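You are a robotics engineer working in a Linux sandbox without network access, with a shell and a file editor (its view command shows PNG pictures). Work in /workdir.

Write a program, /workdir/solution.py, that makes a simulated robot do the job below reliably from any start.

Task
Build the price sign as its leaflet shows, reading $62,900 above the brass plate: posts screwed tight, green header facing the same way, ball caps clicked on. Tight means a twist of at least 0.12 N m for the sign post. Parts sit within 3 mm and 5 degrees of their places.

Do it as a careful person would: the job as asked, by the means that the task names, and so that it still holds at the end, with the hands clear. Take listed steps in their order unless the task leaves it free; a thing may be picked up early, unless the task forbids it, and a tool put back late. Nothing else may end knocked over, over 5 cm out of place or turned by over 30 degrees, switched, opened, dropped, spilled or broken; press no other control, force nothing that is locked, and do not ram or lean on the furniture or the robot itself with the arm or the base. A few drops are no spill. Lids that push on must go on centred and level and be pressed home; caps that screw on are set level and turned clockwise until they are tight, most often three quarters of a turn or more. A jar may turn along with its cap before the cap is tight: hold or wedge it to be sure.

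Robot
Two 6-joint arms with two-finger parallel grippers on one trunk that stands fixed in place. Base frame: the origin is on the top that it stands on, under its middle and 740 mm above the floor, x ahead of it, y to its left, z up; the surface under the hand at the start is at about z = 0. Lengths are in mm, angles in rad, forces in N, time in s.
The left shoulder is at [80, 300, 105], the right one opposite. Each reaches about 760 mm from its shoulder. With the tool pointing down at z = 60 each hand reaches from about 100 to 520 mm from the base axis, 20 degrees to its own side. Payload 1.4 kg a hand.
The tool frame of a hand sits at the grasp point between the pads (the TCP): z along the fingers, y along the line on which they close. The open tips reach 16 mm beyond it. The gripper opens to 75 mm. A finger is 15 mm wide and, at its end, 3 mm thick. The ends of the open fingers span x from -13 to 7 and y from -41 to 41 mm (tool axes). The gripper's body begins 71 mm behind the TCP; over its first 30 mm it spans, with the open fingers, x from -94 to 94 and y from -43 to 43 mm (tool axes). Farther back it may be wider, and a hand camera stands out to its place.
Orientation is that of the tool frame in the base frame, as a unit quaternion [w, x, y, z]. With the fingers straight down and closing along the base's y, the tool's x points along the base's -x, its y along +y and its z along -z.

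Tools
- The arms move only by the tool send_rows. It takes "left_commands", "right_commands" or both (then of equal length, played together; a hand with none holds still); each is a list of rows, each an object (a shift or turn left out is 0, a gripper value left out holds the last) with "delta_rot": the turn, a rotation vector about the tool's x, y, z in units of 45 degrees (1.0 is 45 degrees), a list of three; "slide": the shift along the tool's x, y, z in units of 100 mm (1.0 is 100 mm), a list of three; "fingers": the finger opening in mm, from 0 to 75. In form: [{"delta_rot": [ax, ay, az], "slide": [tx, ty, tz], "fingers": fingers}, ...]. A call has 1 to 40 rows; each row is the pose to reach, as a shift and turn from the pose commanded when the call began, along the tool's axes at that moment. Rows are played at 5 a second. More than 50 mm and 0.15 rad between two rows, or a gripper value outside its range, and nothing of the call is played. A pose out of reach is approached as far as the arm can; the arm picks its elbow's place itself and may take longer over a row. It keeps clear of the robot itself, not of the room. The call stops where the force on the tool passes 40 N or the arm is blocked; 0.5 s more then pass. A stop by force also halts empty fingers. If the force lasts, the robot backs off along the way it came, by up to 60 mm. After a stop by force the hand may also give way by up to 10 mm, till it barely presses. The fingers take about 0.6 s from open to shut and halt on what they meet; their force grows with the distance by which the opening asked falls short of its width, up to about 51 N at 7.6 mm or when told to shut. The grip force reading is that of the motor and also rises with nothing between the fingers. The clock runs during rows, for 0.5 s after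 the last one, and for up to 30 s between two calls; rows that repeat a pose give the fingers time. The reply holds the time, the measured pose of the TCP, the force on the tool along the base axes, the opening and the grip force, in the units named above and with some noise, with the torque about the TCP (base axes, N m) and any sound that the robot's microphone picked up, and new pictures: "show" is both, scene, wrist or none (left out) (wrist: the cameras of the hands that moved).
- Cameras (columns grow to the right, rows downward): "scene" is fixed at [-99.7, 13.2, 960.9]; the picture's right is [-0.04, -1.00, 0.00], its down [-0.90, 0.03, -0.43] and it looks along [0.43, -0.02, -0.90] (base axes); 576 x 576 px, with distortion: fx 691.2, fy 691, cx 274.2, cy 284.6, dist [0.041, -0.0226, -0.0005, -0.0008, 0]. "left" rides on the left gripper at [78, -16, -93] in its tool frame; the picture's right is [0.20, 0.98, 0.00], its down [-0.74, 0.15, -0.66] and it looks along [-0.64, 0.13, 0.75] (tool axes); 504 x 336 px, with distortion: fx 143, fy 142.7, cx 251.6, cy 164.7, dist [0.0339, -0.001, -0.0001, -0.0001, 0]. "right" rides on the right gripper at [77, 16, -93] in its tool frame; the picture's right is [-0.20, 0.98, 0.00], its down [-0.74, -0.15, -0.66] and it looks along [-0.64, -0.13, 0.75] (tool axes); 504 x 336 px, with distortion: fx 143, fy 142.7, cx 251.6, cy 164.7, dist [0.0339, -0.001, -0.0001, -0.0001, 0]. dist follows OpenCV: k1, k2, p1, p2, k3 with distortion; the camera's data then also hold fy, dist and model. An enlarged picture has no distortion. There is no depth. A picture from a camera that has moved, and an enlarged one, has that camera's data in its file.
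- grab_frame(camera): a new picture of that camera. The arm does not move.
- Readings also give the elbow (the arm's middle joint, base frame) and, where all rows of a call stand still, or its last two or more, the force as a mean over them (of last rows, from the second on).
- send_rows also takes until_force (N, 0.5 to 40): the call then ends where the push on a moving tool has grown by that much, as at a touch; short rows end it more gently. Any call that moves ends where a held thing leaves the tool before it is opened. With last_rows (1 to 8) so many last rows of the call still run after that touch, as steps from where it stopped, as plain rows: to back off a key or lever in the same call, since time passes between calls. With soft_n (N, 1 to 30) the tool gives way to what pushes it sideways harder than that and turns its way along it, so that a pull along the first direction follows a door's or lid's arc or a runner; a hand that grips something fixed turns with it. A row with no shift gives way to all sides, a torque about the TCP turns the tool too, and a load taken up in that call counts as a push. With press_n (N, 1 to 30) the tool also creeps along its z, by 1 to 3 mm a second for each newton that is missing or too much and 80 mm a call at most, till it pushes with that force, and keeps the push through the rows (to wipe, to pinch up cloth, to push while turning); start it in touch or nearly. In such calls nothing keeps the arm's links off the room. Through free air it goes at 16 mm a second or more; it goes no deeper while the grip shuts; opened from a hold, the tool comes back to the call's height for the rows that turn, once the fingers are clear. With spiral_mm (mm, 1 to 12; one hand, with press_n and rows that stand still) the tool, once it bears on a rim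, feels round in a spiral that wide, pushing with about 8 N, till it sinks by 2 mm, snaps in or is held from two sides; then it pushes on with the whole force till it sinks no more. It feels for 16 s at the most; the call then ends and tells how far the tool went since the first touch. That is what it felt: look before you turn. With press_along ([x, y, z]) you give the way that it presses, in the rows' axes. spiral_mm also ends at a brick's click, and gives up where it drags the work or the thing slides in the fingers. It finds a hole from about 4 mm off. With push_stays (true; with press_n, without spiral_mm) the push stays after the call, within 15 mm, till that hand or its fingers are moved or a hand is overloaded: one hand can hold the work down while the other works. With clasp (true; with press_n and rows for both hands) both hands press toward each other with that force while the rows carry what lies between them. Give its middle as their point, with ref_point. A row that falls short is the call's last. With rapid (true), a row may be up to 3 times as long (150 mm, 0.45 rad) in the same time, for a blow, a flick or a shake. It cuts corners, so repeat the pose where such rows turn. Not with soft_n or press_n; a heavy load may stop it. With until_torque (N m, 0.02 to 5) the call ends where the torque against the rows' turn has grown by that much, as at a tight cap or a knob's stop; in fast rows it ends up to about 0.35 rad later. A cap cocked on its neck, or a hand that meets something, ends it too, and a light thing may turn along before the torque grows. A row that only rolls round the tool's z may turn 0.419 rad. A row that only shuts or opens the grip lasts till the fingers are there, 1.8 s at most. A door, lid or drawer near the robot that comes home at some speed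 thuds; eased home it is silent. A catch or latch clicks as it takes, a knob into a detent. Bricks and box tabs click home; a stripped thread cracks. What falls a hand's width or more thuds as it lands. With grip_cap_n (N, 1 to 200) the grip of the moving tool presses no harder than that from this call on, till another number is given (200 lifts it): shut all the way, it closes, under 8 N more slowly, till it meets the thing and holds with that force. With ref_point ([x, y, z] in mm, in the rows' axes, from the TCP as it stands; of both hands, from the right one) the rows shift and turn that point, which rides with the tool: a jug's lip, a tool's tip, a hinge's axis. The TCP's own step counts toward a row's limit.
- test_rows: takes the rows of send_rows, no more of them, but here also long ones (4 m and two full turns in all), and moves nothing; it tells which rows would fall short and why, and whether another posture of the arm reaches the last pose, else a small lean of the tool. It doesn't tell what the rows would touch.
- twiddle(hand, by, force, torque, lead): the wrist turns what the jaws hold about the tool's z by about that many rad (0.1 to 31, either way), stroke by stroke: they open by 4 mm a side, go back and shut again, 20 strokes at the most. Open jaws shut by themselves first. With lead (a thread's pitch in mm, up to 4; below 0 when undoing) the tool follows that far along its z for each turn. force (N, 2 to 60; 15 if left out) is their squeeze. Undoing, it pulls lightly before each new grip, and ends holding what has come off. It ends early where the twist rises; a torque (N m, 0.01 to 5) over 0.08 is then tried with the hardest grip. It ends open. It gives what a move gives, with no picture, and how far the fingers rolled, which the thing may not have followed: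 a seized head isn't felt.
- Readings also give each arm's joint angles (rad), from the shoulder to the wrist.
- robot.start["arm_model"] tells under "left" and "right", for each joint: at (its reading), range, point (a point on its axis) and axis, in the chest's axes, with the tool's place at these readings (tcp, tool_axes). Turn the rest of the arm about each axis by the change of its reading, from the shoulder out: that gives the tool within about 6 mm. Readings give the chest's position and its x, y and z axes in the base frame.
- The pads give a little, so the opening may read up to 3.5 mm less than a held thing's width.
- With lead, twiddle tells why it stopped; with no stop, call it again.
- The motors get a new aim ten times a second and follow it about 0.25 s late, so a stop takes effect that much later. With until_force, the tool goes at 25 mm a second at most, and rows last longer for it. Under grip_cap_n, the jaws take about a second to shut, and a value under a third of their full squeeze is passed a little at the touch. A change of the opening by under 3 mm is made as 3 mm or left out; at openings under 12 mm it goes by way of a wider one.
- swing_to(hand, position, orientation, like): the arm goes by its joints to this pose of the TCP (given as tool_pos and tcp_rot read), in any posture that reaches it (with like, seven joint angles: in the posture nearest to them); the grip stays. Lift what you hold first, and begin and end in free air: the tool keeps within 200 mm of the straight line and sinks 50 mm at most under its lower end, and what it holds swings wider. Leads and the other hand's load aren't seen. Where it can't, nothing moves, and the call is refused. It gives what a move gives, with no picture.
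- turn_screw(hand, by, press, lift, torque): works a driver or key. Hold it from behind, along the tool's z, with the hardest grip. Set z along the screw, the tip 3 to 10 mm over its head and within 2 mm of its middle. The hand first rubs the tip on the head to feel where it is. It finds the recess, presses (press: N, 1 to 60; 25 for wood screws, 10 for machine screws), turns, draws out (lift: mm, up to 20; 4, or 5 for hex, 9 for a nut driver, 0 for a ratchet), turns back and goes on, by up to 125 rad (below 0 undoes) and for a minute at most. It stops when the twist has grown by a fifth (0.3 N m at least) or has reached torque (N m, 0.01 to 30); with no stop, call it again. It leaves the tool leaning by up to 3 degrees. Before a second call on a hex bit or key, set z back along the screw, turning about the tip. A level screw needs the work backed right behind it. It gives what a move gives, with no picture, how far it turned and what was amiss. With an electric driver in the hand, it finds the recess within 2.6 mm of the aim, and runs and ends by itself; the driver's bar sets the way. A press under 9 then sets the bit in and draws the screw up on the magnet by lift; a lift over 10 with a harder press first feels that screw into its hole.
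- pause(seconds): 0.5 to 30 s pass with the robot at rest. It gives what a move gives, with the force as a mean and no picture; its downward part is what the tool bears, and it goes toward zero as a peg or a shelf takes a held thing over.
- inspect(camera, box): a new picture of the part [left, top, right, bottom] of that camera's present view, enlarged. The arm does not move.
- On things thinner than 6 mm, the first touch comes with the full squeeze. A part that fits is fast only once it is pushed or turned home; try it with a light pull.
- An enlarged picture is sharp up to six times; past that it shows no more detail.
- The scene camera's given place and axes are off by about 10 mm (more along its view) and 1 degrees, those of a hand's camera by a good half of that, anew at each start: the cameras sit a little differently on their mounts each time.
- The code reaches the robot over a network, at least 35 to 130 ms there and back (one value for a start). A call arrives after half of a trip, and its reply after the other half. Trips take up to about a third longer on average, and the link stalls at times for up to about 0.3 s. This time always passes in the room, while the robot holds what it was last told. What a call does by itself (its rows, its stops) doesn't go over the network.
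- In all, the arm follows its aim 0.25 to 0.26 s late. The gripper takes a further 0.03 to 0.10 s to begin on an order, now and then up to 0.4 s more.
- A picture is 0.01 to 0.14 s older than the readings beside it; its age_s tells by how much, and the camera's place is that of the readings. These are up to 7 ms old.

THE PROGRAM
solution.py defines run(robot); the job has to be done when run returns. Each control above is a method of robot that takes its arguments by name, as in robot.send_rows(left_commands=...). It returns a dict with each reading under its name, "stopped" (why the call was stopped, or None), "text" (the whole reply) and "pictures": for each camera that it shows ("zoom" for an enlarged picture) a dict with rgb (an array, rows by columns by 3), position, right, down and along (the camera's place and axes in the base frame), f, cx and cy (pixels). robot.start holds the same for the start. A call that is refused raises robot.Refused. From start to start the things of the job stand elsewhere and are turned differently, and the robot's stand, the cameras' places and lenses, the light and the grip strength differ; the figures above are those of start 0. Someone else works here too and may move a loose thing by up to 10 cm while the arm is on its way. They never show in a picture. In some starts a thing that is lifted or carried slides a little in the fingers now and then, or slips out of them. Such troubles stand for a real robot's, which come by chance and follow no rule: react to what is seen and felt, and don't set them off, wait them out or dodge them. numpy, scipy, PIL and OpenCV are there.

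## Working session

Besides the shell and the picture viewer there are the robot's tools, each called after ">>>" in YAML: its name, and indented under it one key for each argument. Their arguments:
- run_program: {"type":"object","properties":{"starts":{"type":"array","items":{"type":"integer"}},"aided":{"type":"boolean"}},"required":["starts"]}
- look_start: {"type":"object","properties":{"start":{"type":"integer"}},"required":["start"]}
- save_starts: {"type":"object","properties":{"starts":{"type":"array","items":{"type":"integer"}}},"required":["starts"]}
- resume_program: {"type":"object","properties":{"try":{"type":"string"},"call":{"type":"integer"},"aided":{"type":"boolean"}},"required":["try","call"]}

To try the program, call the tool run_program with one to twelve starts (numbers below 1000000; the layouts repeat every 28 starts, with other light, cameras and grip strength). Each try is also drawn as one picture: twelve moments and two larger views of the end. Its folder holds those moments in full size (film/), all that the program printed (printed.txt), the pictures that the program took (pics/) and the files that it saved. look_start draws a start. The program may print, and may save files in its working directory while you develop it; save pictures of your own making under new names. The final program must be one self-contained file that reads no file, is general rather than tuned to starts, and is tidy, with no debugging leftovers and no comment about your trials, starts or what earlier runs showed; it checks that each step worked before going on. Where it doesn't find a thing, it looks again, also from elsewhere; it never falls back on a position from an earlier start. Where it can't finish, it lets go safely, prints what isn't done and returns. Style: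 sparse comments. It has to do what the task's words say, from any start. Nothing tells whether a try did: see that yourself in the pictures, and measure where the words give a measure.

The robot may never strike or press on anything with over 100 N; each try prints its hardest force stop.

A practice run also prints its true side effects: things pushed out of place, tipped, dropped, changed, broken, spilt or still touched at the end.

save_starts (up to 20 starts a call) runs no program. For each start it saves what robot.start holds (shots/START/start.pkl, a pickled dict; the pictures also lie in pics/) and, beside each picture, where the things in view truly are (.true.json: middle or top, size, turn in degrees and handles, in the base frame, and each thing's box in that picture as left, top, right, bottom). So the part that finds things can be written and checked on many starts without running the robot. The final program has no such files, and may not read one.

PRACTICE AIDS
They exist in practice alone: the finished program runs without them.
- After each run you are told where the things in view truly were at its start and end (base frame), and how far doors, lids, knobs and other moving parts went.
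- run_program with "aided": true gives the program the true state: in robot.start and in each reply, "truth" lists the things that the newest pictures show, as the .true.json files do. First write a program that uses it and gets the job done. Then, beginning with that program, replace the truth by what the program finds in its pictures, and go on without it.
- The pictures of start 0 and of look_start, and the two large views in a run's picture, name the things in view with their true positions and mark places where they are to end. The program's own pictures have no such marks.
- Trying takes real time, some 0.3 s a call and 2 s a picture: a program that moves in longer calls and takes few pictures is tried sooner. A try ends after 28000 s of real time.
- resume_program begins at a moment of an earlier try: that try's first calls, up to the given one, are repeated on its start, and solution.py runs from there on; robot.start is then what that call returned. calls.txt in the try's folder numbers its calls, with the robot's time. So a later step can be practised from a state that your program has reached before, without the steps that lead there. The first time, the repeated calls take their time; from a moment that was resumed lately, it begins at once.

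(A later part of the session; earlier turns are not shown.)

>>> run_program:
  starts: [256,257,259,262,265,267]

```text
start 256: the program ran to its end; ended at 1012 s after 764 calls; force stops 0; side effects: none; picture: runs/030_start256/film.png
truly, at the start (base frame, mm): sign plinth middle [253.0, -38.0, 19.0], turned -93.0 degrees; zero tile middle [384.0, 202.0, 38.0], turned -88.0 degrees; nine tile middle [386.0, 150.0, 38.0], turned -88.0 degrees; dollar tile middle [389.0, 46.0, 38.0], turned -88.0 degrees; two tile middle [391.0, -6.0, 38.0], turned -88.0 degrees; zero tile middle [392.0, -58.0, 38.0], turned -88.0 degrees; six tile middle [396.0, -162.0, 38.0], turned -88.0 degrees; sign header middle [458.0, -6.0, 40.0], turned -91.0 degrees; sign post middle [292.0, 211.0, 47.0], turned -116.0 degrees; sign post middle [377.0, -254.0, 47.0], turned -74.0 degrees; ball cap middle [260.0, 259.0, 12.0], turned -86.0 degrees; ball cap middle [158.0, -69.0, 12.0], turned 45.0 degrees; light bulb middle [420.0, 462.0, 38.0], turned -90.0 degrees; three tile middle [394.0, -110.0, 38.0], turned -88.0 degrees; five tile middle [387.0, 98.0, 38.0], turned -88.0 degrees; light bulb middle [420.0, 510.0, 38.0], turned -90.0 degrees
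truly, at the end (base frame, mm): sign plinth middle [253.0, -38.0, 19.0], turned -93.0 degrees; zero tile middle [247.0, -155.0, 45.0], turned -93.0 degrees; two tile middle [253.0, -14.0, 45.0], turned -93.0 degrees; six tile middle [256.0, 33.0, 45.0], turned -94.0 degrees; sign header middle [253.0, -39.0, 136.0], turned -93.0 degrees; sign post middle [261.0, 124.0, 73.0], turned -135.0 degrees; sign post middle [245.0, -200.0, 73.0], turned 13.0 degrees; ball cap middle [261.0, 124.0, 127.0], turned 135.0 degrees; ball cap middle [245.0, -200.0, 127.0], turned -109.0 degrees; lamp pan middle [305.0, 710.0, 15.0], turned -90.0 degrees; reflector middle [285.0, 485.0, 20.0], turned -90.0 degrees; light bulb middle [420.0, 462.0, 38.0], turned -90.0 degrees; bulb block middle [420.0, 510.0, 9.0], turned -90.0 degrees; stem block middle [460.0, 675.0, 13.0], turned -90.0 degrees; dome shade middle [315.0, 940.0, 59.0], turned -90.0 degrees; trim ring middle [460.0, 770.0, 4.0], turned -90.0 degrees
The sign is built.

start 257: the program ran to its end; ended at 1029 s after 817 calls; force stops 0; side effects: none; picture: runs/030_start257/film.png
truly, at the start (base frame, mm): sign plinth middle [277.0, -9.0, 19.0], turned -92.0 degrees; zero tile middle [374.0, 194.0, 38.0], turned -91.0 degrees; nine tile middle [372.0, 142.0, 38.0], turned -91.0 degrees; dollar tile middle [370.0, 38.0, 38.0], turned -91.0 degrees; two tile middle [368.0, -14.0, 38.0], turned -91.0 degrees; zero tile middle [367.0, -66.0, 38.0], turned -91.0 degrees; six tile middle [364.0, -170.0, 38.0], turned -91.0 degrees; sign header middle [456.0, 31.0, 40.0], turned -87.0 degrees; sign post middle [228.0, 234.0, 47.0], turned -55.0 degrees; sign post middle [400.0, -253.0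, 47.0], turned -69.0 degrees; ball cap middle [67.0, 69.0, 12.0], turned 108.0 degrees; ball cap middle [150.0, -10.0, 12.0], turned -26.0 degrees; light bulb middle [420.0, 462.0, 38.0], turned -90.0 degrees; three tile middle [366.0, -118.0, 38.0], turned -91.0 degrees; five tile middle [371.0, 90.0, 38.0], turned -91.0 degrees; light bulb middle [420.0, 510.0, 38.0], turned -90.0 degrees
truly, at the end (base frame, mm): sign plinth middle [278.0, -9.0, 19.0], turned -92.0 degrees; zero tile middle [273.0, -126.0, 45.0], turned -92.0 degrees; nine tile middle [276.0, -32.0, 45.0], turned -92.0 degrees; dollar tile middle [282.0, 109.0, 45.0], turned -92.0 degrees; two tile middle [278.0, 14.0, 45.0], turned -93.0 degrees; zero tile middle [274.0, -80.0, 45.0], turned -92.0 degrees; six tile middle [280.0, 61.0, 45.0], turned -92.0 degrees; sign header middle [278.0, -10.0, 136.0], turned -92.0 degrees; sign post middle [284.0, 153.0, 73.0], turned -69.0 degrees; sign post middle [271.0, -171.0, 73.0], turned -91.0 degrees; ball cap middle [272.0, -171.0, 128.0], turned -74.0 degrees; ball cap middle [284.0, 153.0, 127.0], turned 102.0 degrees; reflector middle [285.0, 485.0, 20.0], turned -90.0 degrees; bulb block middle [420.0, 510.0, 9.0], turned -90.0 degrees
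The sign is built.

start 259: the program ran to its end; ended at 1557 s after 1269 calls; force stops 0; side effects: none; picture: runs/030_start259/film.png
truly, at the start (base frame, mm): sign plinth middle [233.0, -5.0, 19.0], turned -86.0 degrees; zero tile middle [342.0, 165.0, 38.0], turned -88.0 degrees; nine tile middle [344.0, 113.0, 38.0], turned -88.0 degrees; dollar tile middle [348.0, 9.0, 38.0], turned -88.0 degrees; two tile middle [349.0, -43.0, 38.0], turned -88.0 degrees; zero tile middle [351.0, -95.0, 38.0], turned -88.0 degrees; six tile middle [355.0, -198.0, 38.0], turned -88.0 degrees; sign header middle [428.0, -29.0, 40.0], turned -90.0 degrees; sign post middle [260.0, 276.0, 47.0], turned -59.0 degrees; sign post middle [419.0, -241.0, 47.0], turned -101.0 degrees; ball cap middle [101.0, 75.0, 12.0], turned -91.0 degrees; ball cap middle [407.0, -299.0, 12.0], turned 150.0 degrees; three tile middle [353.0, -147.0, 38.0], turned -88.0 degrees; light bulb middle [420.0, 462.0, 38.0], turned -90.0 degrees; light bulb middle [420.0, 510.0, 38.0], turned -90.0 degrees; bulb block middle [420.0, 510.0, 9.0], turned -90.0 degrees
truly, at the end (base frame, mm): sign plinth middle [233.0, -5.0, 19.0], turned -85.0 degrees; zero tile middle [243.0, -122.0, 45.0], turned -85.0 degrees; nine tile middle [235.0, -29.0, 45.0], turned -85.0 degrees; dollar tile middle [223.0, 112.0, 45.0], turned -86.0 degrees; two tile middle [231.0, 18.0, 45.0], turned -86.0 degrees; zero tile middle [239.0, -76.0, 45.0], turned -86.0 degrees; six tile middle [227.0, 65.0, 45.0], turned -85.0 degrees; sign header middle [233.0, -4.0, 136.0], turned -85.0 degrees; sign post middle [220.0, 156.0, 73.0], turned -98.0 degrees; sign post middle [247.0, -167.0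, 73.0], turned -20.0 degrees; ball cap middle [220.0, 156.0, 127.0], turned -171.0 degrees; ball cap middle [247.0, -167.0, 127.0], turned -159.0 degrees; bulb block middle [420.0, 510.0, 9.0], turned -90.0 degrees
Setback with 10 steps done: the cap would not go into its place
Setback with 10 steps done: the cap would not go into its place
The sign is built.

start 262: the program ran to its end; ended at 1616 s after 951 calls; force stops 0; side effects: none; picture: runs/030_start262/film.png
truly, at the start (base frame, mm): sign plinth middle [251.0, 39.0, 19.0], turned -90.0 degrees; zero tile middle [394.0, 174.0, 38.0], turned -97.0 degrees; nine tile middle [388.0, 123.0, 38.0], turned -97.0 degrees; dollar tile middle [375.0, 20.0, 38.0], turned -97.0 degrees; two tile middle [369.0, -32.0, 38.0], turned -97.0 degrees; zero tile middle [363.0, -84.0, 38.0], turned -97.0 degrees; six tile middle [350.0, -187.0, 38.0], turned -97.0 degrees; sign header middle [459.0, 40.0, 40.0], turned 89.0 degrees; sign post middle [362.0, 253.0, 47.0], turned -121.0 degrees; sign post middle [301.0, -310.0, 47.0], turned -58.0 degrees; ball cap middle [127.0, 63.0, 12.0], turned 92.0 degrees; ball cap middle [483.0, -292.0, 12.0], turned -117.0 degrees; light bulb middle [420.0, 462.0, 38.0], turned -90.0 degrees; three tile middle [356.0, -135.0, 38.0], turned -97.0 degrees; light bulb middle [420.0, 510.0, 38.0], turned -90.0 degrees; five tile middle [382.0, 71.0, 38.0], turned -97.0 degrees
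truly, at the end (base frame, mm): sign plinth middle [250.0, 39.0, 19.0], turned -90.0 degrees; zero tile middle [249.0, -79.0, 45.0], turned -90.0 degrees; nine tile middle [249.0, 16.0, 45.0], turned -89.0 degrees; dollar tile middle [250.0, 157.0, 45.0], turned -90.0 degrees; two tile middle [249.0, 63.0, 45.0], turned -91.0 degrees; zero tile middle [249.0, -31.0, 45.0], turned -90.0 degrees; six tile middle [250.0, 109.0, 45.0], turned -90.0 degrees; sign header middle [250.0, 38.0, 136.0], turned -90.0 degrees; sign post middle [250.0, 201.0, 73.0], turned -134.0 degrees; sign post middle [250.0, -123.0, 73.0], turned -42.0 degrees; ball cap middle [250.0, 201.0, 127.0], turned 125.0 degrees; ball cap middle [655.0, -283.0, 12.0], turned 52.0 degrees; reflector middle [285.0, 485.0, 20.0], turned -90.0 degrees; bulb block middle [420.0, 510.0, 9.0], turned -90.0 degrees
Setback with 10 steps done: the right arm was stopped: stopped in row 12 (right hand): the held thing left the tool; the commanded pose is now the measured one
Setback with 10 steps done: the part was not found
Setback with 10 steps done: the part was not found
Setback with 10 steps done: the part was not found
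Setback with 10 steps done: the part was not found
Setback with 10 steps done: the part was not found
Setback with 10 steps done: the part was not found
Setback with 10 steps done: the part was not found
Not done: right cap

start 265: the program ran to its end; ended at 1337 s after 857 calls; force stops 0; side effects: none; picture: runs/030_start265/film.png
truly, at the start (base frame, mm): sign plinth middle [221.0, 40.0, 19.0], turned -94.0 degrees; zero tile middle [320.0, 199.0, 38.0], turned -90.0 degrees; nine tile middle [320.0, 147.0, 38.0], turned -90.0 degrees; dollar tile middle [321.0, 43.0, 38.0], turned -90.0 degrees; two tile middle [321.0, -9.0, 38.0], turned -90.0 degrees; zero tile middle [321.0, -61.0, 38.0], turned -90.0 degrees; six tile middle [322.0, -165.0, 38.0], turned -90.0 degrees; sign header middle [390.0, 151.0, 40.0], turned 93.0 degrees; sign post middle [230.0, 298.0, 47.0], turned -77.0 degrees; sign post middle [335.0, -234.0, 47.0], turned -128.0 degrees; ball cap middle [97.0, 66.0, 12.0], turned -94.0 degrees; ball cap middle [48.0, -140.0, 12.0], turned 63.0 degrees; light bulb middle [370.0, 462.0, 38.0], turned -90.0 degrees; three tile middle [322.0, -113.0, 38.0], turned -90.0 degrees; light bulb middle [370.0, 510.0, 38.0], turned -90.0 degrees; five tile middle [321.0, 95.0, 38.0], turned -90.0 degrees
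truly, at the end (base frame, mm): sign plinth middle [222.0, 40.0, 19.0], turned -94.0 degrees; zero tile middle [214.0, -77.0, 45.0], turned -94.0 degrees; nine tile middle [220.0, 16.0, 45.0], turned -94.0 degrees; dollar tile middle [230.0, 158.0, 45.0], turned -94.0 degrees; two tile middle [224.0, 64.0, 45.0], turned -94.0 degrees; zero tile middle [217.0, -31.0, 45.0], turned -94.0 degrees; six tile middle [226.0, 110.0, 45.0], turned -94.0 degrees; sign header middle [223.0, 40.0, 136.0], turned -94.0 degrees; sign post middle [233.0, 202.0, 73.0], turned -106.0 degrees; sign post middle [211.0, -122.0, 73.0], turned -86.0 degrees; ball cap middle [80.0, -30.0, 12.0], turned -43.0 degrees; ball cap middle [48.0, -140.0, 12.0], turned 63.0 degrees; reflector middle [235.0, 485.0, 20.0], turned -90.0 degrees; light bulb middle [370.0, 510.0, 38.0], turned -90.0 degrees; light bulb middle [370.0, 462.0, 38.0], turned -90.0 degrees; bulb block middle [370.0, 510.0, 9.0], turned -90.0 degrees
Setback with 9 steps done: the cap is not where it was
Setback with 9 steps done: the left arm fell short
Setback with 9 steps done: the fingers did not close on the cap
Setback with 9 steps done: no way was found to bring the cap to its place
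Setback with 9 steps done: no way was found to bring the cap to its place
Setback with 9 steps done: no way was found to bring the cap to its place
Setback with 9 steps done: no way was found to bring the cap to its place
Setback with 9 steps done: no way was found to bring the cap to its place
Not done: left cap, right cap

start 267: the program ran to its end; ended at 946 s after 753 calls; force stops 0; side effects: none; picture: runs/030_start267/film.png
truly, at the start (base frame, mm): sign plinth middle [204.0, -82.0, 19.0], turned -99.0 degrees; zero tile middle [312.0, 214.0, 38.0], turned -89.0 degrees; nine tile middle [312.0, 162.0, 38.0], turned -89.0 degrees; dollar tile middle [313.0, 58.0, 38.0], turned -89.0 degrees; two tile middle [314.0, 6.0, 38.0], turned -89.0 degrees; zero tile middle [314.0, -46.0, 38.0], turned -89.0 degrees; six tile middle [315.0, -150.0, 38.0], turned -89.0 degrees; sign header middle [425.0, 59.0, 40.0], turned 91.0 degrees; sign post middle [252.0, 251.0, 47.0], turned -114.0 degrees; sign post middle [313.0, -274.0, 47.0], turned -64.0 degrees; ball cap middle [64.0, 81.0, 12.0], turned 142.0 degrees; ball cap middle [397.0, -184.0, 12.0], turned 37.0 degrees; light bulb middle [420.0, 462.0, 38.0], turned -90.0 degrees; five tile middle [313.0, 110.0, 38.0], turned -89.0 degrees; light bulb middle [420.0, 510.0, 38.0], turned -90.0 degrees; three tile middle [315.0, -98.0, 38.0], turned -89.0 degrees
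truly, at the end (base frame, mm): sign plinth middle [205.0, -83.0, 19.0], turned -99.0 degrees; zero tile middle [185.0, -199.0, 45.0], turned -99.0 degrees; nine tile middle [200.0, -106.0, 45.0], turned -99.0 degrees; dollar tile middle [222.0, 33.0, 45.0], turned -99.0 degrees; two tile middle [208.0, -60.0, 45.0], turned -100.0 degrees; zero tile middle [193.0, -152.0, 45.0], turned -99.0 degrees; six tile middle [215.0, -13.0, 45.0], turned -99.0 degrees; sign header middle [204.0, -84.0, 136.0], turned -99.0 degrees; sign post middle [230.0, 77.0, 73.0], turned -121.0 degrees; sign post middle [179.0, -243.0, 73.0], turned 25.0 degrees; ball cap middle [230.0, 77.0, 127.0], turned 119.0 degrees; ball cap middle [179.0, -243.0, 128.0], turned 128.0 degrees; reflector middle [285.0, 485.0, 20.0], turned -90.0 degrees; bulb block middle [420.0, 510.0, 9.0], turned -90.0 degrees
The sign is built.
```

```bash
cd /workdir && for r in 265 262 259; do echo == $r; grep -nE "TROUBLE|STEP|PICK|PUT|SLIDE|DROPPED|BARRED" runs/030_start$r/log.txt | tail -42 | cut -c1-170; done
```

```text
== 265
498:PUT tile left [218.2  19.   12.5]
547:STEP tile 5
562:PICK tile 0 right 6 [321.7 -57.7   5. ]
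599:PUT tile right [215.4 -27.6  12.5]
679:STEP tile 6
694:PICK tile 0 left 1 [318.4 202.5   5.1]
727:PUT tile left [213.  -74.3  12.5]
775:STEP left post
785:PICK post None left 0 [227.  302.4  -0. ]
814:PUT post left [227.9 204.8  26.8]
888:PICK post None left 0 [227.8 204.8  29.8]
1050:STEP right post
1063:PICK post None right 0 [ 336.2 -231.     0. ]
1092:PUT post right [ 209.4 -118.8   26.8]
1179:PICK post None right 0 [ 209.4 -117.3   29.8]
1341:STEP header
1357:PICK header heading left 0 [388.3 156.3   0. ]
1395:PUT header left [390. 300.   0.]
1451:PICK header heading left 3 [391.3 300.5   0. ]
1488:PUT header left [219.1  42.   95.8]
1504:  SLIDE header 15 [0.67 0.58 0.69 0.71 0.61] 225
1535:STEP left cap
1544:BARRED [array([ 1.37, -0.5 ,  2.69,  0.35,  1.41, -0.21])]
1553:BARRED [array([ 1.47, -0.52,  2.7 ,  0.34,  1.63,  0.1 ])]
1563:PICK cap None left 5 [91.8 50.2 10.4]
1594:TROUBLE the cap is not where it was #1
1725:STEP left cap
1740:PICK cap None left 8 [ 73.2 -37.3  10.4]
1757:TROUBLE the left arm fell short #2
1869:STEP left cap
1885:PICK cap None left 20 [ 73.6 -37.7  10.4]
1911:TROUBLE the fingers did not close on the cap #3
2024:STEP left cap
2025:TROUBLE no way was found to bring the cap to its place #4
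2093:STEP left cap
2094:TROUBLE no way was found to bring the cap to its place #5
2178:STEP left cap
2179:TROUBLE no way was found to bring the cap to its place #6
2258:STEP left cap
2259:TROUBLE no way was found to bring the cap to its place #7
2326:STEP left cap
2327:TROUBLE no way was found to bring the cap to its place #8
== 262
559:STEP tile 5
574:PICK tile 0 right 6 [361.5 -82.3   5. ]
608:PUT tile right [247.9 -30.2  12.5]
676:STEP tile 6
691:PICK tile 0 left 1 [391.1 176.3   5. ]
722:PUT tile left [248.3 -77.2  12.5]
770:STEP left post
780:PICK post None left 0 [358.4 255.    0. ]
809:PUT post left [246.2 202.3  26.8]
822:  SLIDE post 10 [0.48 0.42 0.76 0.72 0.38] 143
902:PICK post None left 0 [247.  202.   29.8]
1064:STEP right post
1077:PICK post None right 0 [ 301.2 -309.9    0. ]
1107:PUT post right [ 247.3 -122.    26.8]
1172:PICK post None right 0 [ 247.4 -121.1   29.8]
1357:STEP header
1373:PICK header heading left 2 [455.9  42.6   0. ]
1418:PUT header left [300. 270.   0.]
1474:PICK header heading left 3 [297.9 271.7   0. ]
1513:PUT header left [244.4  40.9  95.8]
1558:STEP left cap
1568:PICK cap None left 8 [121.2  81.5  10.4]
1614:PUT cap left [243.7 202.9 107.8]
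1673:STEP right cap
1688:PICK cap None right 10 [ 472.8 -304.5   10.4]
1727:PUT cap right [ 246.1 -121.8  107.8]
1731:TROUBLE the right arm was stopped: stopped in row 12 (right hand): the held thing left the tool; the commanded pose is now the measured one #1
1733:DROPPED cap
1847:STEP right cap
1848:TROUBLE the part was not found #2
1991:STEP right cap
1992:TROUBLE the part was not found #3
2112:STEP right cap
2113:TROUBLE the part was not found #4
2239:STEP right cap
2240:TROUBLE the part was not found #5
2372:STEP right cap
2373:TROUBLE the part was not found #6
2503:STEP right cap
2504:TROUBLE the part was not found #7
2630:STEP right cap
2631:TROUBLE the part was not found #8
== 259
441:STEP tile 4
456:PICK tile 9 left 0 [334.5 115.1   5. ]
490:PUT tile left [225.1 -27.   12.5]
539:STEP tile 5
554:PICK tile 0 right 5 [342.6 -92.6   5. ]
588:PUT tile right [228.8 -74.1  12.5]
636:STEP tile 6
651:PICK tile 0 left 1 [332.1 167.4   5.1]
682:PUT tile left [ 232.7 -120.6   12.5]
738:STEP left post
748:PICK post None left 0 [249.9 279.2   0. ]
777:PUT post left [209.4 157.8  26.8]
884:PICK post None left 0 [210.  157.7  29.8]
1047:STEP right post
1060:PICK post None right 0 [ 410.4 -239.     0. ]
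1089:PUT post right [ 235.1 -164.9   26.8]
1185:PICK post None right 0 [ 236.2 -164.4   29.8]
1348:STEP header
1358:PICK header heading right 10 [418.4 -26.    0. ]
1396:PUT header right [222.1  -3.2  95.8]
1475:STEP left cap
1489:BARRED [array([ 1.45, -0.58,  2.73,  0.38,  1.64,  0.14])]
1498:BARRED [array([ 1.23, -0.51,  2.69,  0.44,  1.22, -0.51])]
1508:PICK cap None left 9 [90.  58.1 10.4]
1544:PUT cap left [208.7 158.3 107.8]
1758:PICK cap None left 0 [209.8 156.9 111.1]
1796:STEP right cap
1812:PICK cap None right 14 [ 382.2 -288.3   10.4]
1850:PUT cap right [120.  -90.   10.4]
1905:PICK cap None right 8 [119.8 -89.7  10.4]
1955:PUT cap right [ 236.  -167.4  107.8]
2446:TROUBLE the cap would not go into its place #1
2506:STEP right cap
2513:PUT cap right [120.  -60.   10.4]
2568:PICK cap None right 8 [120.  -58.9  10.4]
2602:PUT cap right [ 236.2 -166.9  107.8]
3109:TROUBLE the cap would not go into its place #2
3117:PUT cap right [120.  -60.   10.4]
3211:STEP right cap
3221:PICK cap None right 8 [121.1 -58.3  10.4]
3252:PUT cap right [ 235.4 -167.2  107.8]
3337:PICK cap None right 0 [ 234.7 -167.2  110. ]
```

View /workdir/runs/030_start265/film.png

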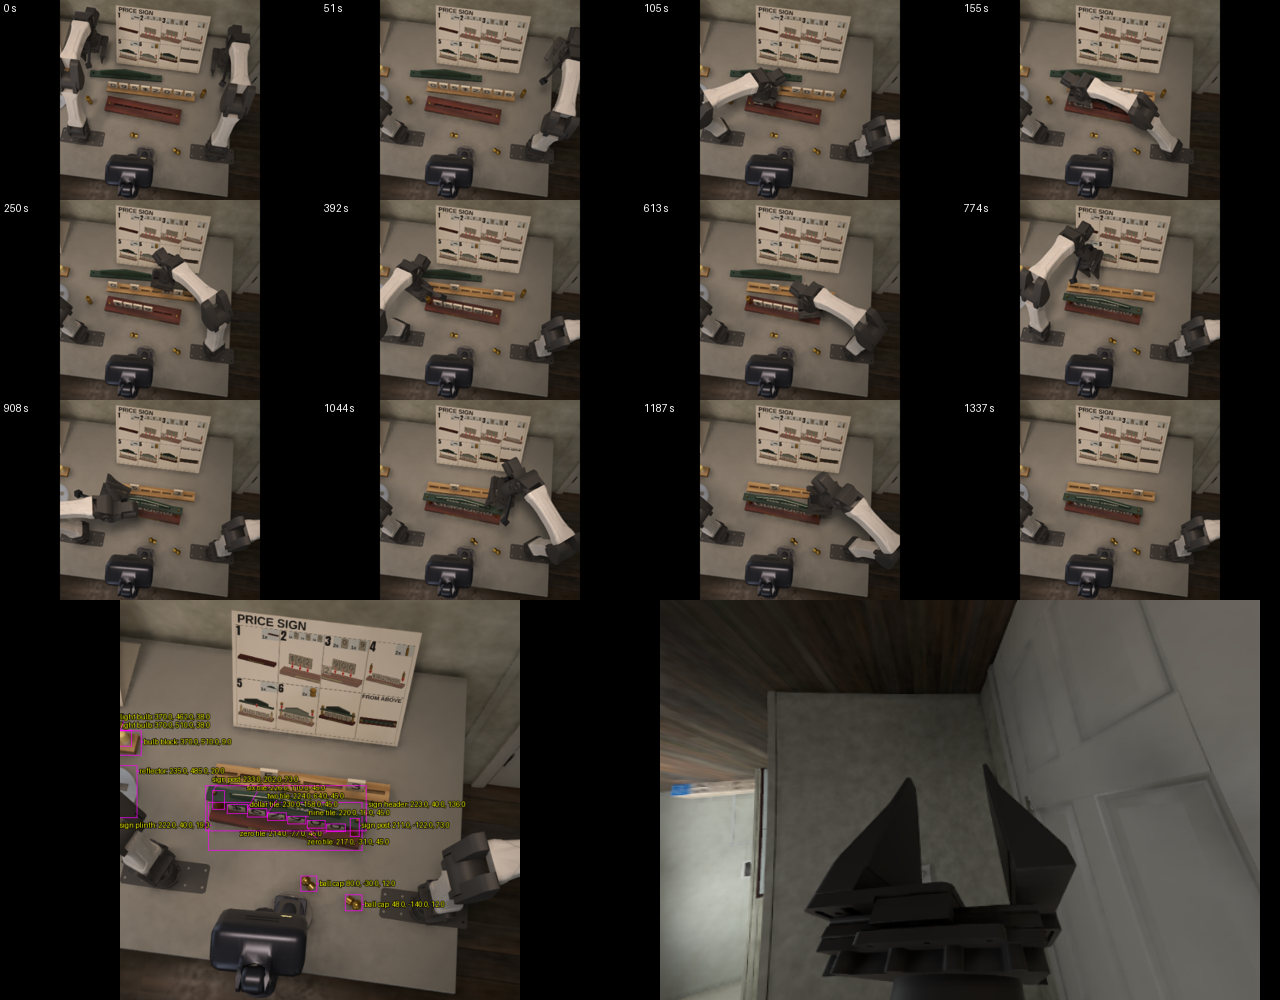

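```bash
cd /workdir && cat src/h_plan.py src/d_parts.py
```

```text
# ---------------------------------------------------------------- planning

Site = namedtuple("Site", "anchor rel entry grasps settled", defaults=[None, None])
Hold = namedtuple("Hold", "cost spin out stages")
SLACK, CELL = 25, 12
CELLS = np.moveaxis(np.mgrid[-48:640:CELL, -600:601:CELL, 0:300:CELL], 0, -1)
PLACES = np.array([shift(x, y) for x in range(120, 481, 30) for y in range(-300, 301, 30)])
SPINS = np.array([turn(Z, angle * DEG) for angle in range(0, 360, 15)])


def level_spins(kind, T, grasp, slope=0.15):
    """The turns of a part about its axis that point the fingers down and, for a round one, keep their line level."""
    spins = SPINS if kind.round else SPINS[:1]
    tools = T @ spins @ grasp
    return spins[(np.abs(tools[:, 2, 1]) < (slope if kind.round else 1)) & (tools[:, 2, 2] < -0.05)]


def prices(holds):
    return {key: hold.cost for key, hold in holds.items()}


class Planner:
    """Chooses hands, grasps, viewpoints and routes that keep clear of everything."""

    def __init__(self, bench):
        self.bench, self.dice, self.foreseen = bench, bench.dice, []

    def gaps(self, pts, ignore=(), slack=0):
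        """How far points are from the located things and from the sides of the job's area."""
        things = [(thing.shape, thing.pose) for thing in self.bench.located() if thing not in ignore]
        side = np.minimum(self.bench.sides[1] - pts[:, 1], pts[:, 1] - self.bench.sides[0]) + 3 * slack
        gaps = np.minimum(np.maximum(side, pts[:, 2] - 75), np.maximum(side + 110, pts[:, 2] - 170))
        gaps = np.maximum(gaps, 190 - pts[:, 0])
        for shape, T in [(TRUNK, np.eye(4)), *things, *self.foreseen]:
            gaps = np.minimum(gaps, shape.distance(apply(inv(T), pts)) + slack / 6)
        return gaps

    def room(self, arm, q, gap, ignore=(), other_q=None, slack=0):
        """The least clearance of an arm and of what it holds, for each row of joint angles."""
        centres, radii = arm.balls(q, gap)
        own = arm.own_room(q, centres[:, radii < 45], radii[radii < 45])
        if arm.held and arm.held not in ignore:
            skin = apply_each(arm.forward(q)[0] @ arm.held.rel, arm.held.shape.skin)
            own = np.minimum(own, arm.own_room(q, skin, arm.held.shape.radius / 9))
            centres, radii = np.concatenate([centres, skin], 1), np.r_[radii, np.zeros(skin.shape[1])]
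        pts = centres.reshape(-1, 3)
        gaps = np.minimum(self.gaps(pts, [arm.held, *ignore], slack), pts[:, 2])
        other = self.bench.other(arm)
        balls, sizes = other.balls(other.q if other_q is None else other_q, other.gap)
        column = other.chain.points[0] * [(1, 1, 1), (1, 1, 0.3)]
        balls, sizes = np.r_[balls[sizes > 8], column], np.r_[sizes[sizes > 8], 50, 50]
        gaps = np.minimum(gaps, (cdist(pts, balls) - sizes).min(1) + slack)
        return np.minimum(2 * own + slack, (gaps.reshape(len(q), -1) - radii).min(1))

    def way_out(self, thing, T, entry):
        """Two shifts from a pose: up and out of its seat, then to where the thing can be carried off."""
        for height, aside in itertools.product(entry + np.arange(16, 100, 12), (0, -24, 24)):
            offset = height * Z + aside * unit(T[:3, 1] * (1, 1, 0))
            if self.gaps(apply(T, thing.shape.skin) + offset, [thing]).min() >= 13:
                break
        return height * Z, offset

    @staticmethod
    def strain(arm, tools):
        """Joint angles for tool poses, and a cost that grows toward the joints' limits and with the reach."""
        q = arm.inverse(tools)
        margin, reach = arm.margin(q), norm(tools[..., :2, 3] - arm.chain.points[0, :2], axis=-1)
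        cost = (2 * ramp(-margin, -0.25, 0) ** 2 + 4 * ramp(reach, 350, 750) ** 2 + 4 * ramp(-reach, -260, -60) ** 2
                + 0.5 * (q[..., 5] / 2) ** 2 + 0.5 * (q[..., 4] - np.pi / 2) ** 2)
        cost = cost + sum(5 * (np.abs(q - missed).max(-1) < 0.25) for missed in arm.missed)
        for barred in arm.barred:
            cost = np.where(np.abs(q - barred).max(-1) < 0.2, np.inf, cost)
        return q, np.where(margin > 0.05, cost, np.inf)

    @staticmethod
    def options(arm, thing, T, allowed, askew):
        """Each grasp, turn of a round thing and tool pose to try, with its cost; a lying cap may be taken askew."""
        askew = askew and thing.kind is CAP and T[2, 2] < 0.5
        slants = np.array([0, -16, 16, -32, 32, -45, 45] if askew else [0]) * DEG
        swings = [shift(z=BALL) @ turn(T[2, :3], slant) @ shift(z=-BALL) for slant in slants]
        for k in allowed:
            grasp, held = thing.kind.grasps[k], thing is arm.held and k == thing.grasp
            tool = inv(thing.rel) if held else grasp.pose
            for spin in level_spins(thing.kind, T, tool, 0.6 if held else 0.15):
                for slant, swing in zip(slants, swings):
                    yield k, swing @ spin, T @ swing @ spin @ tool, grasp.cost + 14 * abs(slant), grasp.gap, held

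    def holds(self, thing, T, entry, allowed=None, askew=False, slack=0):
        """For each arm and grasp, the cheapest way to hold a thing at T and to lift it from there.

        With slack, the hand may graze things and come closer to the robot, which checks that itself.
        """
        found, out = {}, self.way_out(thing, T, entry)
        for arm in self.bench.arms:
            if not (options := list(self.options(arm, thing, T, allowed or usual_grasps(thing.kind), askew))):
                continue
            ks, spins, tools, cost, gaps, held = map(np.array, zip(*options))
            stages = [shift(*offset) @ tools for offset in (-min(entry, 12) * Z, 0 * Z, *out)]
            q, strain = self.strain(arm, np.stack([*stages, self.above(arm, tools, apply(T, thing.shape.pts))], 1))
            cost, room = cost + strain.max(1) + slack / 4, np.zeros((len(q), 4))
            if (rows := np.isfinite(cost)).any():
                room[rows] = self.room(arm, q[rows, 1:].reshape(-1, 6), gaps[rows].repeat(4), [thing],
                                       self.bench.other(arm).rest, slack).reshape(-1, 4)
            clear = (room[:, 0] > 1 - 5 * held) & (room[:, 1:] > [3, 6, 6]).all(1)
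            cost += 3 * ramp(-room[:, 1:].min(1), -25, 0) ** 2
            for row in np.flatnonzero(clear)[np.argsort(cost[clear])]:
                found.setdefault((arm, int(ks[row])), Hold(cost[row], spins[row], out, q[row, 1:]))
        return found

    def pickups(self, thing):
        """The best holds on a thing where it is."""
        loose = thing.parent is self.bench.belief
        place = thing, thing.pose, 0 if loose else 12, loose and range(len(thing.kind.grasps)), True
        holds = self.holds(*place, SLACK) | self.holds(*place)
        return dict(sorted(holds.items(), key=lambda item: item[1].cost)[:50])

    def clearing(self, arm):
        """Joint angles that hold a thing, tilted as it is, just above a roomy place."""
        T = shift(*-arm.held.pose[:2, 3], 40 - arm.held.points()[:, 2].min()) @ arm.pose
        q, cost = self.strain(arm, np.concatenate([PLACES @ turn(Z, yaw) @ T for yaw in np.arange(0, 6, 0.5)]))
        best = np.argsort(cost)[:600]
        return q[best[np.nanargmin(cost[best] - self.room(arm, q[best], arm.gap))]]

    @staticmethod
    def lifted(arm, tools, offsets, most=25):
        """Tool poses shifted by offsets; they lean outward where the joints need it."""
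        across = unit(np.cross(tools[:, :3, 3] - arm.chain.points[0], Z))
        tries = np.array([tools for _ in range(0, most, 8)])
        tries[..., :3, 3] += offsets
        for lean, poses in zip(range(0, most, 8), tries):
            poses[:, :3, :3] = Rotation.from_rotvec(across * lean * DEG).as_matrix() @ tools[:, :3, :3]
        return tries[np.minimum(arm.margin(arm.inverse(tries)), 0.08).round(2).argmax(0), np.arange(len(tools))]

    def above(self, arm, tools, pts):
        """Tool poses drawn up, square to their closing lines, from a thing with these points."""
        batch = tools.reshape(-1, 4, 4)
        up = unit(Z - batch[:, :3, 1] * batch[:, 2:3, 1])
        return self.lifted(arm, batch, up * (pts[:, 2].max() + ABOVE - batch[:, 2:3, 3])).reshape(tools.shape)

    def raised(self, arm, q, height):
        higher = arm.inverse(self.lifted(arm, arm.forward([q])[0], height * Z, 70)[0])
        return higher if arm.margin(higher) > 0.04 else q

    def route(self, arm, goal, gap, margin=22):
        """Joint angles that lead clear to the goal."""
        start = arm.q
        ends = self.room(arm, np.array([start, goal]), gap)

        def rate(path):
            q = np.vstack([np.linspace(a, b, int(np.abs(b - a).max() / 0.04) + 2) for a, b in zip(path, path[1:])])
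            T, points, axes = arm.forward(q)
            steps = norm(np.diff(T[:, :3, 3], axis=0), axis=1) + 40 * norm(np.diff(q, axis=0), axis=1)
            way = np.r_[0, np.cumsum(steps)]
            need = np.minimum(margin, np.minimum(ends[0] + 0.12 * way, ends[1] + 0.12 * way[::-1]) - 2.5)
            ahead = ((points[:, 4] - points[:, 0]) * np.cross(axes[:, 1], Z)).sum(1)
            room = np.where(ahead > min(60, *ahead[[0, -1]] - 10), self.room(arm, q, gap), -99)
            risk = 3 * ramp(-room, -50, 0) + 2 * ramp(-T[:, 2, 3], -170, -90)
            return max(0, (need - room).max()), steps @ (1 + risk[1:]), room.min()

        lifts = [[self.raised(arm, q, max(least, level - arm.forward(q)[0][2, 3]))
                  for least, level in ((0, 0), (0, 130), (25, 170), (50, 210), (90, 260))] for q in (start, goal)]
        rated = [(rate(path), path) for path in ([start, *pair, goal] for pair in zip(*lifts))]
        wanted = 0 if any(score[0] == 0 for score, _ in rated) else 3
        for _ in range(400):
            if sum(score[0] == 0 for score, _ in rated) >= wanted:
                break
            a, b = (self.dice.choice(options) for options in lifts)
            via = a + self.dice.uniform() * (b - a) + self.dice.normal(0, 0.35, 6)
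            via = self.raised(arm, via, self.dice.uniform(0, 120))
            if arm.margin(via) > 0.04:
                rated.append((rate([start, a, via, b, goal]), [start, a, via, b, goal]))
        (lack, _, least), path = min(rated, key=lambda entry: entry[0])
        log("  route", len(path), len(rated), "lack", round(lack, 1), "ends", ends.round(1))  #dbg
        if lack and least < min(margin / 4, ends.min() - 5):
            arm.barred.append(goal)
            raise Trouble("there is no clear way for the arm")
        return path

    def vantage(self, arm, pts, facing=Z, near=130, margin=40, but=()):
        """Joint angles from which the hand's camera sees points well, from the side that they face."""
        middle, count = pts.mean(0), 12000
        away = unit(self.dice.normal(size=(count, 3)) + Z + facing)
        eye = middle + away * self.dice.uniform(near, near + 300, (count, 1))
        right = unit(np.cross(away, self.dice.normal(size=(count, 3))))
        cameras = np.tile(np.eye(4), (count, 1, 1))
        cameras[:, :3] = np.stack([right, np.cross(-away, right), -away, eye], -1)
        cameras = cameras @ turn(X, -22 * DEG)
        seen = (pts - eye[:, None]) @ cameras[:, :3, :3]
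        x, y = (seen[..., :2] / np.maximum(seen[..., 2:], 1)).transpose(2, 0, 1)
        q = arm.inverse(cameras @ inv(arm.camera.rel))
        good = ((np.abs(x) < 1.3) & (y > -0.95) & (y < -0.08)).all(1) & (away @ facing > 0.18) & (arm.margin(q) > 0.1)
        cost = norm(eye - middle, axis=1) / np.maximum(away @ facing, 0.01) ** 0.7 + 25 * norm(q - arm.q, axis=1)
        best = np.flatnonzero(good)[np.argsort(cost[good])][:2000]
        for k in best[self.room(arm, q[best], arm.gap) > margin] if len(best) else ():
            if not self.bench.hidden(eye[k], pts, [arm, *arm.fingers.values(), *but]).any() and arm.reaches(q[k]):
                return q[k]
        return None


class Transfer:
    """Plans the way of a thing to a site, through relays where it is set down and taken anew.

    A key is an arm and a grasp. The cost of each key at each relay is guessed at first, and worked out
    once the cheapest way leads through that relay.
    """

    def __init__(self, planner, thing):
        self.planner, self.thing, self.keys = planner, thing, []
        self.usual = list(itertools.product(planner.bench.arms, usual_grasps(thing.kind)))
        self.free = np.minimum(planner.gaps(CELLS.reshape(-1, 3), [thing]).reshape(CELLS.shape[:3]), CELLS[..., 2])
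        self.groups = list(self.relays())
        self.sites = [site for _, _, sites, _ in self.groups for site in sites]
        self.tolls = np.concatenate([tolls for *_, tolls in self.groups])
        self.marks = np.reshape([(site.anchor.pose @ site.rel)[:3] * [60, 60, 60, 1] for site in self.sites], (-1, 12))
        self.costs = np.zeros((2, len(self.sites), 0))

    def relays(self):
        """Groups of relays: their places, the thing's stances there when let go and at rest, their sites and tolls."""
        bench, kind = self.planner.bench, self.thing.kind
        if kind is TILE:
            sites = [Site(rack, slot @ spin, 11) for rack, slot in bench.free_slots(bench.rack) for spin in SPINS[::12]]
            places = np.array([site.anchor.pose @ site.rel for site in sites]).reshape(-1, 4, 4)
            yield places, [np.eye(4)] * 2, sites, np.full(len(sites), 3)
        for stance, rest, toll in stances(kind):
            spins = SPINS[:1] if kind.round and rest[2, 2] > 0.9 else SPINS if kind is HEADER else SPINS[::2]
            places = (PLACES[:, None] @ spins).reshape(-1, 4, 4)
            skin = apply_each(places @ stance, self.thing.shape.skin[::3])
            free = self.planner.gaps(skin.reshape(-1, 3), [self.thing]).reshape(len(places), -1)
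            free = np.minimum(free, 345 - np.abs(skin[..., 1])).min(1)
            places, cramped = places[free > 14], ramp(-free[free > 14], -25 if kind is HEADER else -60, 0)
            sites = [Site(bench.belief, place @ stance, 0, None, place @ rest) for place in places]
            yield places, [stance, rest], sites, 3 + toll + 3 * cramped

    def guess(self, key, places, stance):
        arm, grasp = key[0], self.thing.kind.grasps[key[1]]
        tools = (stance @ level_spins(self.thing.kind, stance, grasp.pose) @ grasp.pose)
        centres, radii = arm.tool_balls(grasp.gap)
        tools = tools[(tools[:, 2, :3] @ centres.T + tools[:, 2, 3:] - radii).min(1, initial=99) > 0]
        if not len(tools) or not len(places):
            return np.full(len(places), np.inf)
        q, cost = self.planner.strain(arm, shift(z=8) @ places[:, None] @ tools[::len(tools) // 9 + 1])
        centres, radii = arm.balls(q[np.isfinite(cost)], grasp.gap)
        cells = np.rint((centres[:, radii > 12] - CELLS[0, 0, 0]) / CELL).astype(int)
        room = self.free.ravel()[np.ravel_multi_index(np.moveaxis(cells, -1, 0), self.free.shape, "clip")]
        cost[np.isfinite(cost)] += np.where((room > radii[radii > 12]).all(1), 0, np.inf)
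        return grasp.cost + cost.min(1)

    def enrol(self, keys):
        for key in keys:
            if key not in self.keys:
                columns = []
                for places, (stance, rest), _, _ in self.groups:
                    come = self.guess(key, places, stance)
                    columns.append([come, come if np.allclose(stance, rest) else self.guess(key, places, rest)])
                self.keys.append(key)
                self.costs = np.dstack([self.costs, np.hstack(columns)])

    def row(self, prices):
        return np.array([prices.get(key, np.inf) for key in self.keys])

    def work_out(self, relay, others):
        """The holds that set the thing down at a relay; keys that fail there get dearer at similar others."""
        site, allowed = self.sites[relay], sorted({k for _, k in self.keys})
        come = go = self.planner.holds(self.thing, site.anchor.pose @ site.rel, site.entry, allowed)
        if site.settled is not None and not np.allclose(site.settled, site.rel):
            go = self.planner.holds(self.thing, site.settled, 0)
        costs = np.array([self.row(prices(come)), self.row(prices(go))])
        similar = others & (norm(self.marks - self.marks[relay], axis=1) < 70)
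        self.costs[:, similar] += 2 * (np.isinf(costs) & np.isfinite(self.costs[:, relay]))[:, None]
        self.costs[:, relay] = costs
        return come

    def search(self, starts, ends, direct):
        """The key to go on with, its first relay and the hold there, if it needs one; None if there is no way."""
        self.enrol([*starts, *self.usual])
        (come, go), goal, known, guessed = self.costs, self.row(ends), {}, np.ones(len(self.sites), bool)
        while len(self.sites):
            tolls, value = self.tolls + np.where(guessed, 1.5 if len(known) < 80 else np.inf, 0), goal
            for _ in range(4):
                through = come + ((go + value).min(1) + tolls)[:, None]
                value = np.minimum(goal, through.min(0))
            totals = self.row(starts) + (value if direct else through.min(0))
            if np.isinf(totals.min()):
                break
            key, column, way = self.keys[totals.argmin()], totals.argmin(), []
            while value[column] < goal[column] or not (direct or way):
                way.append(through[:, column].argmin())
                column = (go[way[-1]] + value).argmin()
            if not guessed[way].any():
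                log("  way", round(totals.min()), len(way), "relays;", len(known), "worked out")  #dbg
                return (key, self.sites[way[0]], known[way[0]][key]) if way else (key, None, None)
            relay = way[guessed[way].argmax()]
            guessed[relay] = False
            known[relay] = self.work_out(relay, guessed)
        return None

    def onward(self, site, starts, direct=True):
        """The best of the keys starts to go on with, and the site and hold that it leads to next."""
        seat = self.thing, site.anchor.pose @ site.rel, site.entry, site.grasps
        ends = self.planner.holds(*seat) or self.planner.holds(*seat, slack=SLACK)
        totals = {key: starts[key] + ends[key].cost for key in starts if key in ends and direct}
        key, relay, hold = min(totals, key=totals.get, default=None), None, None
        if starts and ends and totals.get(key, np.inf) > 6 + min(starts.values()):
            key, relay, hold = self.search(starts, prices(ends), direct) or (key, None, None)
        return key and (key, relay or site, hold or ends[key])

    def aside(self, key):
        """A relay for a thing held in that way, as search gives it."""
        return self.search({key: 0}, dict.fromkeys(self.usual, 0), False)


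# ---------------------------------------------------------------- the parts and the gripper

PRICE, HEADING = "$62900", "heading"
PLINTH_TOP, SLOT_FLOOR, RACK_FLOOR, STUD_X = 26, 12.5, 5, 162
POST_FOOT, POST_SHOULDER, POST_TOP, BAR, BALL = 26.8, 69, 93, 12, 24.5
ABOVE, FROM_THE_HEAD = 28, range(10)
SPARE = 12  # Grasps of this cost and more only serve to get a fallen thing out of a tight spot.
DOWN = pose(np.diag([-1., 1, -1]))

# The strokes on a tile's face: x from its middle and z from its foot, in turn.
GLYPHS = {
    "$": [[1, 59, 1, 22], [10, 50, 5, 53, -4, 53, -9, 48, -5, 43, 6, 39, 10, 33, 6, 28, -4, 28, -9, 32]],
    "0": [[0, 57, 6, 55, 10, 47, 10, 35, 6, 27, 0, 24, -6, 27, -11, 35, -11, 47, -6, 55, 0, 57]],
    "1": [[-7, 50, 1, 57, 1, 24]],
    "2": [[-14, 51, -10, 56, -3, 57, 3, 54, 5, 48, 2, 41, -14, 25, 5, 25], [14, 26, 12, 20]],
    "3": [[-9, 53, -3, 57, 5, 56, 9, 50, 7, 44, -1, 42, 7, 40, 11, 33, 7, 26, -1, 24, -9, 29]],
    "4": [[5, 24, 5, 57, -11, 34, 11, 34]],
    "5": [[9, 56, -8, 56, -9, 42, 0, 45, 8, 42, 10, 35, 7, 27, 0, 24, -6, 25, -10, 29]],
    "6": [[7, 57, 0, 57, -6, 53, -10, 44, -11, 34, -7, 27, 0, 24, 7, 27, 11, 34, 7, 41, 0, 43, -7, 41, -11, 34]],
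    "7": [[-10, 56, 10, 56, -3, 24]],
    "8": [[0, 42, -8, 47, -7, 54, 0, 57, 7, 54, 8, 47, 0, 42, -10, 36, -8, 27, 0, 24, 8, 27, 10, 36, 0, 42]],
    "9": [[-7, 24, 0, 25, 6, 28, 10, 37, 11, 48, 7, 55, 0, 57, -7, 55, -11, 48, -7, 41, 0, 39, 7, 41, 11, 48]],
}

Grasp = namedtuple("Grasp", "pose width gap cost back")
Kind = namedtuple("Kind", "name shape rests grasps round", defaults=((), False))


def slot_rims(count, pitch, z):
    rims = []
    for x, s in itertools.product((np.arange(count) - (count - 1) / 2) * pitch, (-1, 1)):
        rims.append([(x - 21.6, s * 4.6, z), (x + 21.6, s * 4.6, z), -s * Y])
        rims.append([(x + s * 21.6, -4.6, z), (x + s * 21.6, 4.6, z), -s * X])
    return rims


def lying(shape, T, count):
    """A resting pose on the table and the headings to try for it."""
    return shift(z=-apply(T, shape.pts)[:, 2].min()) @ T, np.arange(count) * 2 * np.pi / count


def grasps(at, closing, width, ahead, tilts, back=0., cost=0., opening=22, ways=(1, -1)):
    """Grasps from back mm behind a point: the fingers close along a line and point ahead, tilted about that line."""
    axes = [(way * closing, rot(way * closing * tilt * DEG) @ ahead, tilt) for way in ways for tilt in tilts]
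    return [Grasp(pose(np.c_[np.cross(y, z), y, z], at - back * z), width, width + opening,
                  cost + (tilt / 45) ** 2 * (not back), back) for y, z, tilt in axes]


def tile_grasps():
    """By the faces from the head; then, to right a tile, by the faces from a side, by the edges and by the ends."""
    def across(at, closing, width, tilts, cost, opening):
        return [grasp for side in (Y, -Y) for tilt in tilts
                for grasp in grasps(at, closing, width, side, [tilt], 13.5 + 0.087 * abs(tilt), cost, opening)]

    found, fan = grasps(60 * Z, Y, 8, -Z, (0, -15, 15, -30, 30)), (0, -14, 14, -28, 28, -43, 43)
    found += grasps(43 * Z, Y, 8, -Z, (-45, 45), 18, 5) + grasps(33 * Z, Y, 8, -Z, (-90, 90), 14, 5)
    for z in (30, 52):
        found += across(z * Z, X, 42, (-43, -25, 25, 43), 8 + (z < 40), 16)
    found += across(33 * Z, X, 42, [0], 8, 14)
    for x, z in itertools.product((-11, 0, 11), (11, 33, 55)):
        found += grasps(x * X + z * Z, Y, 8, -Z, range(0, 360, 20), 16, SPARE + np.hypot(x, z - 33) / 10, 13)
    for z in (8, 20, 33, 46, 58):
        found += across(z * Z, X, 42, fan, SPARE + abs(z - 33) / 10, 9)
    for x in (-12, 0, 12):
        found += across(x * X + 33 * Z, Z, 66, fan, SPARE + 1 + abs(x) / 6, 9)
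    return found


def post_grasps():
    """From the top; then from the side, for one that lies."""
    found = grasps(66 * Z, Y, 20, -Z, [0], ways=[1])
    found += grasps(45 * Z, Y, 20, -Z, (-45, 45, -58, 58, -90, 90), 9, 3, 18, [1])
    tilts = [s * tilt for tilt in range(45, 136, 15) for s in (-1, 1)]
    for z in (10, 27, 45, 62):
        found += grasps(z * Z, Y, 20, -Z, tilts, 11, SPARE, 10, [1])
    return found


def header_grasps():
    """By the gable; then by the upper edge of the bar, for one that lies."""
    found = grasps(58 * Z, Y, 8, -Z, (0, -12, 12, -24, 24, -36, 36))
    for x, side in itertools.product((0, -30, 30), (Y, -Y)):
        found += grasps(x * X + 6 * Z - 6 * side, Z, BAR, side, (0, -18, 18), 15.5, SPARE + abs(x) / 10, 10)
    return found


def cap_grasps():
    """By the ball; then by the ends."""
    tilts = [s * tilt for tilt in (15, 32, 50, 60, 72, 85, 100, 115, 130, 145) for s in (-1, 1)]
    return grasps(BALL * Z, Y, 25, -Z, tilts, 7, ways=[1]) + grasps(18 * Z, Z, 36, X, [0], 9, 2)


def make_kinds():
    level, along = np.eye(4), np.arange(0, 180, 4) * DEG
    plinth = Shape((box((-180, 180), (-36, 36), (3.3, PLINTH_TOP)), "red"),
                   *[(lathe((4, PLINTH_TOP), (4, 36.5), (3, 38), x=x), "brass") for x in (-STUD_X, STUD_X)],
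                   rims=slot_rims(6, 47, PLINTH_TOP))
    rack = Shape((box((-215, 215), (-24.1, 24.1), (0, 16)), "wood"), rims=slot_rims(8, 52, 16))
    sheet = Solid([(x, y + t, z) for x in (-210, 210) for t in (0, 3) for y, z in ((0, 0), (130, 266))])
    tile = Shape((box((-21, 21), (-4, 4), (0, 66)), "white"))
    gable = Solid([(x, y, z) for y in (-4, 4) for x, z in ((-125, BAR), (125, BAR), (125, 44), (-125, 44), (0, 80))])
    header = Shape((box((-180, 180), (-16, 16), (0, BAR)), "green"), (gable, "green"))
    post = Shape((lathe((10.7, 0), (10.7, 12), (10, POST_SHOULDER)), "brass"),
                 (lathe((4, POST_SHOULDER), (4, 91.5), (3, POST_TOP)), "brass"))
    cap = Shape((lathe((10.4, 0), (10.4, 12.5), (7, 16)), "brass"),
                (lathe((7, 15), (12.3, 22), (12.5, 27.5), (9.5, 32), (3, 36)), "brass"))
    fallen = [(lying(tile, turn(axis, s * np.pi / 2), 1)[0], along[::3]) for s in (1, -1) for axis in (X, Y)]
    toppled = [lying(header, turn(X, s * 100 * DEG), 90) for s in (1, -1)]
    return (Kind("plinth", plinth, [(level, along)]),
            Kind("rack", rack, [(level, along)]),
            Kind("leaflet", Shape((sheet, "paper")), [(level, np.arange(-120, -59, 4) * DEG)]),
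            Kind("tile", tile, [(level, along[::3]), *fallen], tile_grasps()),
            Kind("header", header, [(level, along), *toppled], header_grasps()),
            Kind("post", post, [(level, [0]), lying(post, turn(Y, np.pi / 2), 24)], post_grasps(), True),
            Kind("cap", cap, [lying(cap, turn(Y, 85 * DEG), 24), (level, [0])], cap_grasps(), True))


PLINTH, RACK, LEAFLET, TILE, HEADER, POST, CAP = make_kinds()


def usual_grasps(kind):
    return [k for k, grasp in enumerate(kind.grasps) if grasp.cost < SPARE]


def stances(kind):
    """The ways to set a thing down on the table: its pose when let go, its pose at rest, and a cost.

    A fallen header is let go tilted on an edge of its bar, from where it rocks upright.
    """
    rocking = [shift(y=-s * 16) @ turn(X, s * 30 * DEG) @ shift(y=s * 16) for s in (1, -1) if kind is HEADER]
    return [(rest, rest, 3 * (kind is TILE)) for rest, _ in kind.rests] + [(T, np.eye(4), 5) for T in rocking]


def finger_kind(side):
    def section(z, back, front, thick, bevel):
        return [(back, 0, z), (front + bevel, side * min(bevel, 1), z), (front, side * thick, z),
                (back, side * min(thick, 5), z)]

    tip, middle, root = section(16, -5.5, 6, 3, 0), section(-13, -26.5, 7, 8, 3), section(-35, -37, 8, 16.5, 0)
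    return Kind("finger", Shape((Solid(tip + middle), "dark"), (Solid(middle + root), "dark")), ())


FINGERS = {side: finger_kind(side) for side in (-1, 1)}
FINGER_BALLS = np.array([(x, y, z, r) for z, y, r, xs in (
    (14, 1.5, 2, (-4, 4)), (7, 2, 3, (-9, 4)), (-1, 3, 3.5, (-14, -5, 4)), (-13, 4, 5, (-22, -9, 4)),
    (-24, 6, 7, (-29, -13, 2)), (-36, 8, 9, (-45, -30, -15, 0)), (-47, 9, 11, (-64, -44)),
    (-59, 9, 13, (-83, -58, -32, -4))) for x in xs], float)
PALM_BALLS = np.array([(x, y, -86, 16) for x in (-79, -55, -31, -7) for y in (-28, 0, 28)]
                      + [(-43, 0, -118, 44), (25, 0, -100, 16), (50, 0, -100, 16)])
TRUNK = Shape((lathe((52, 0), (52, 115), sides=8), "dark"), (box((-200, 24), (-24, 24), (95, 500)), "dark"))


def rack_slot(k):
    return shift((k - 3.5) * 52, 0, RACK_FLOOR)


def plinth_slot(k):
    return shift((k - 2.5) * 47, 0, SLOT_FLOOR)
```

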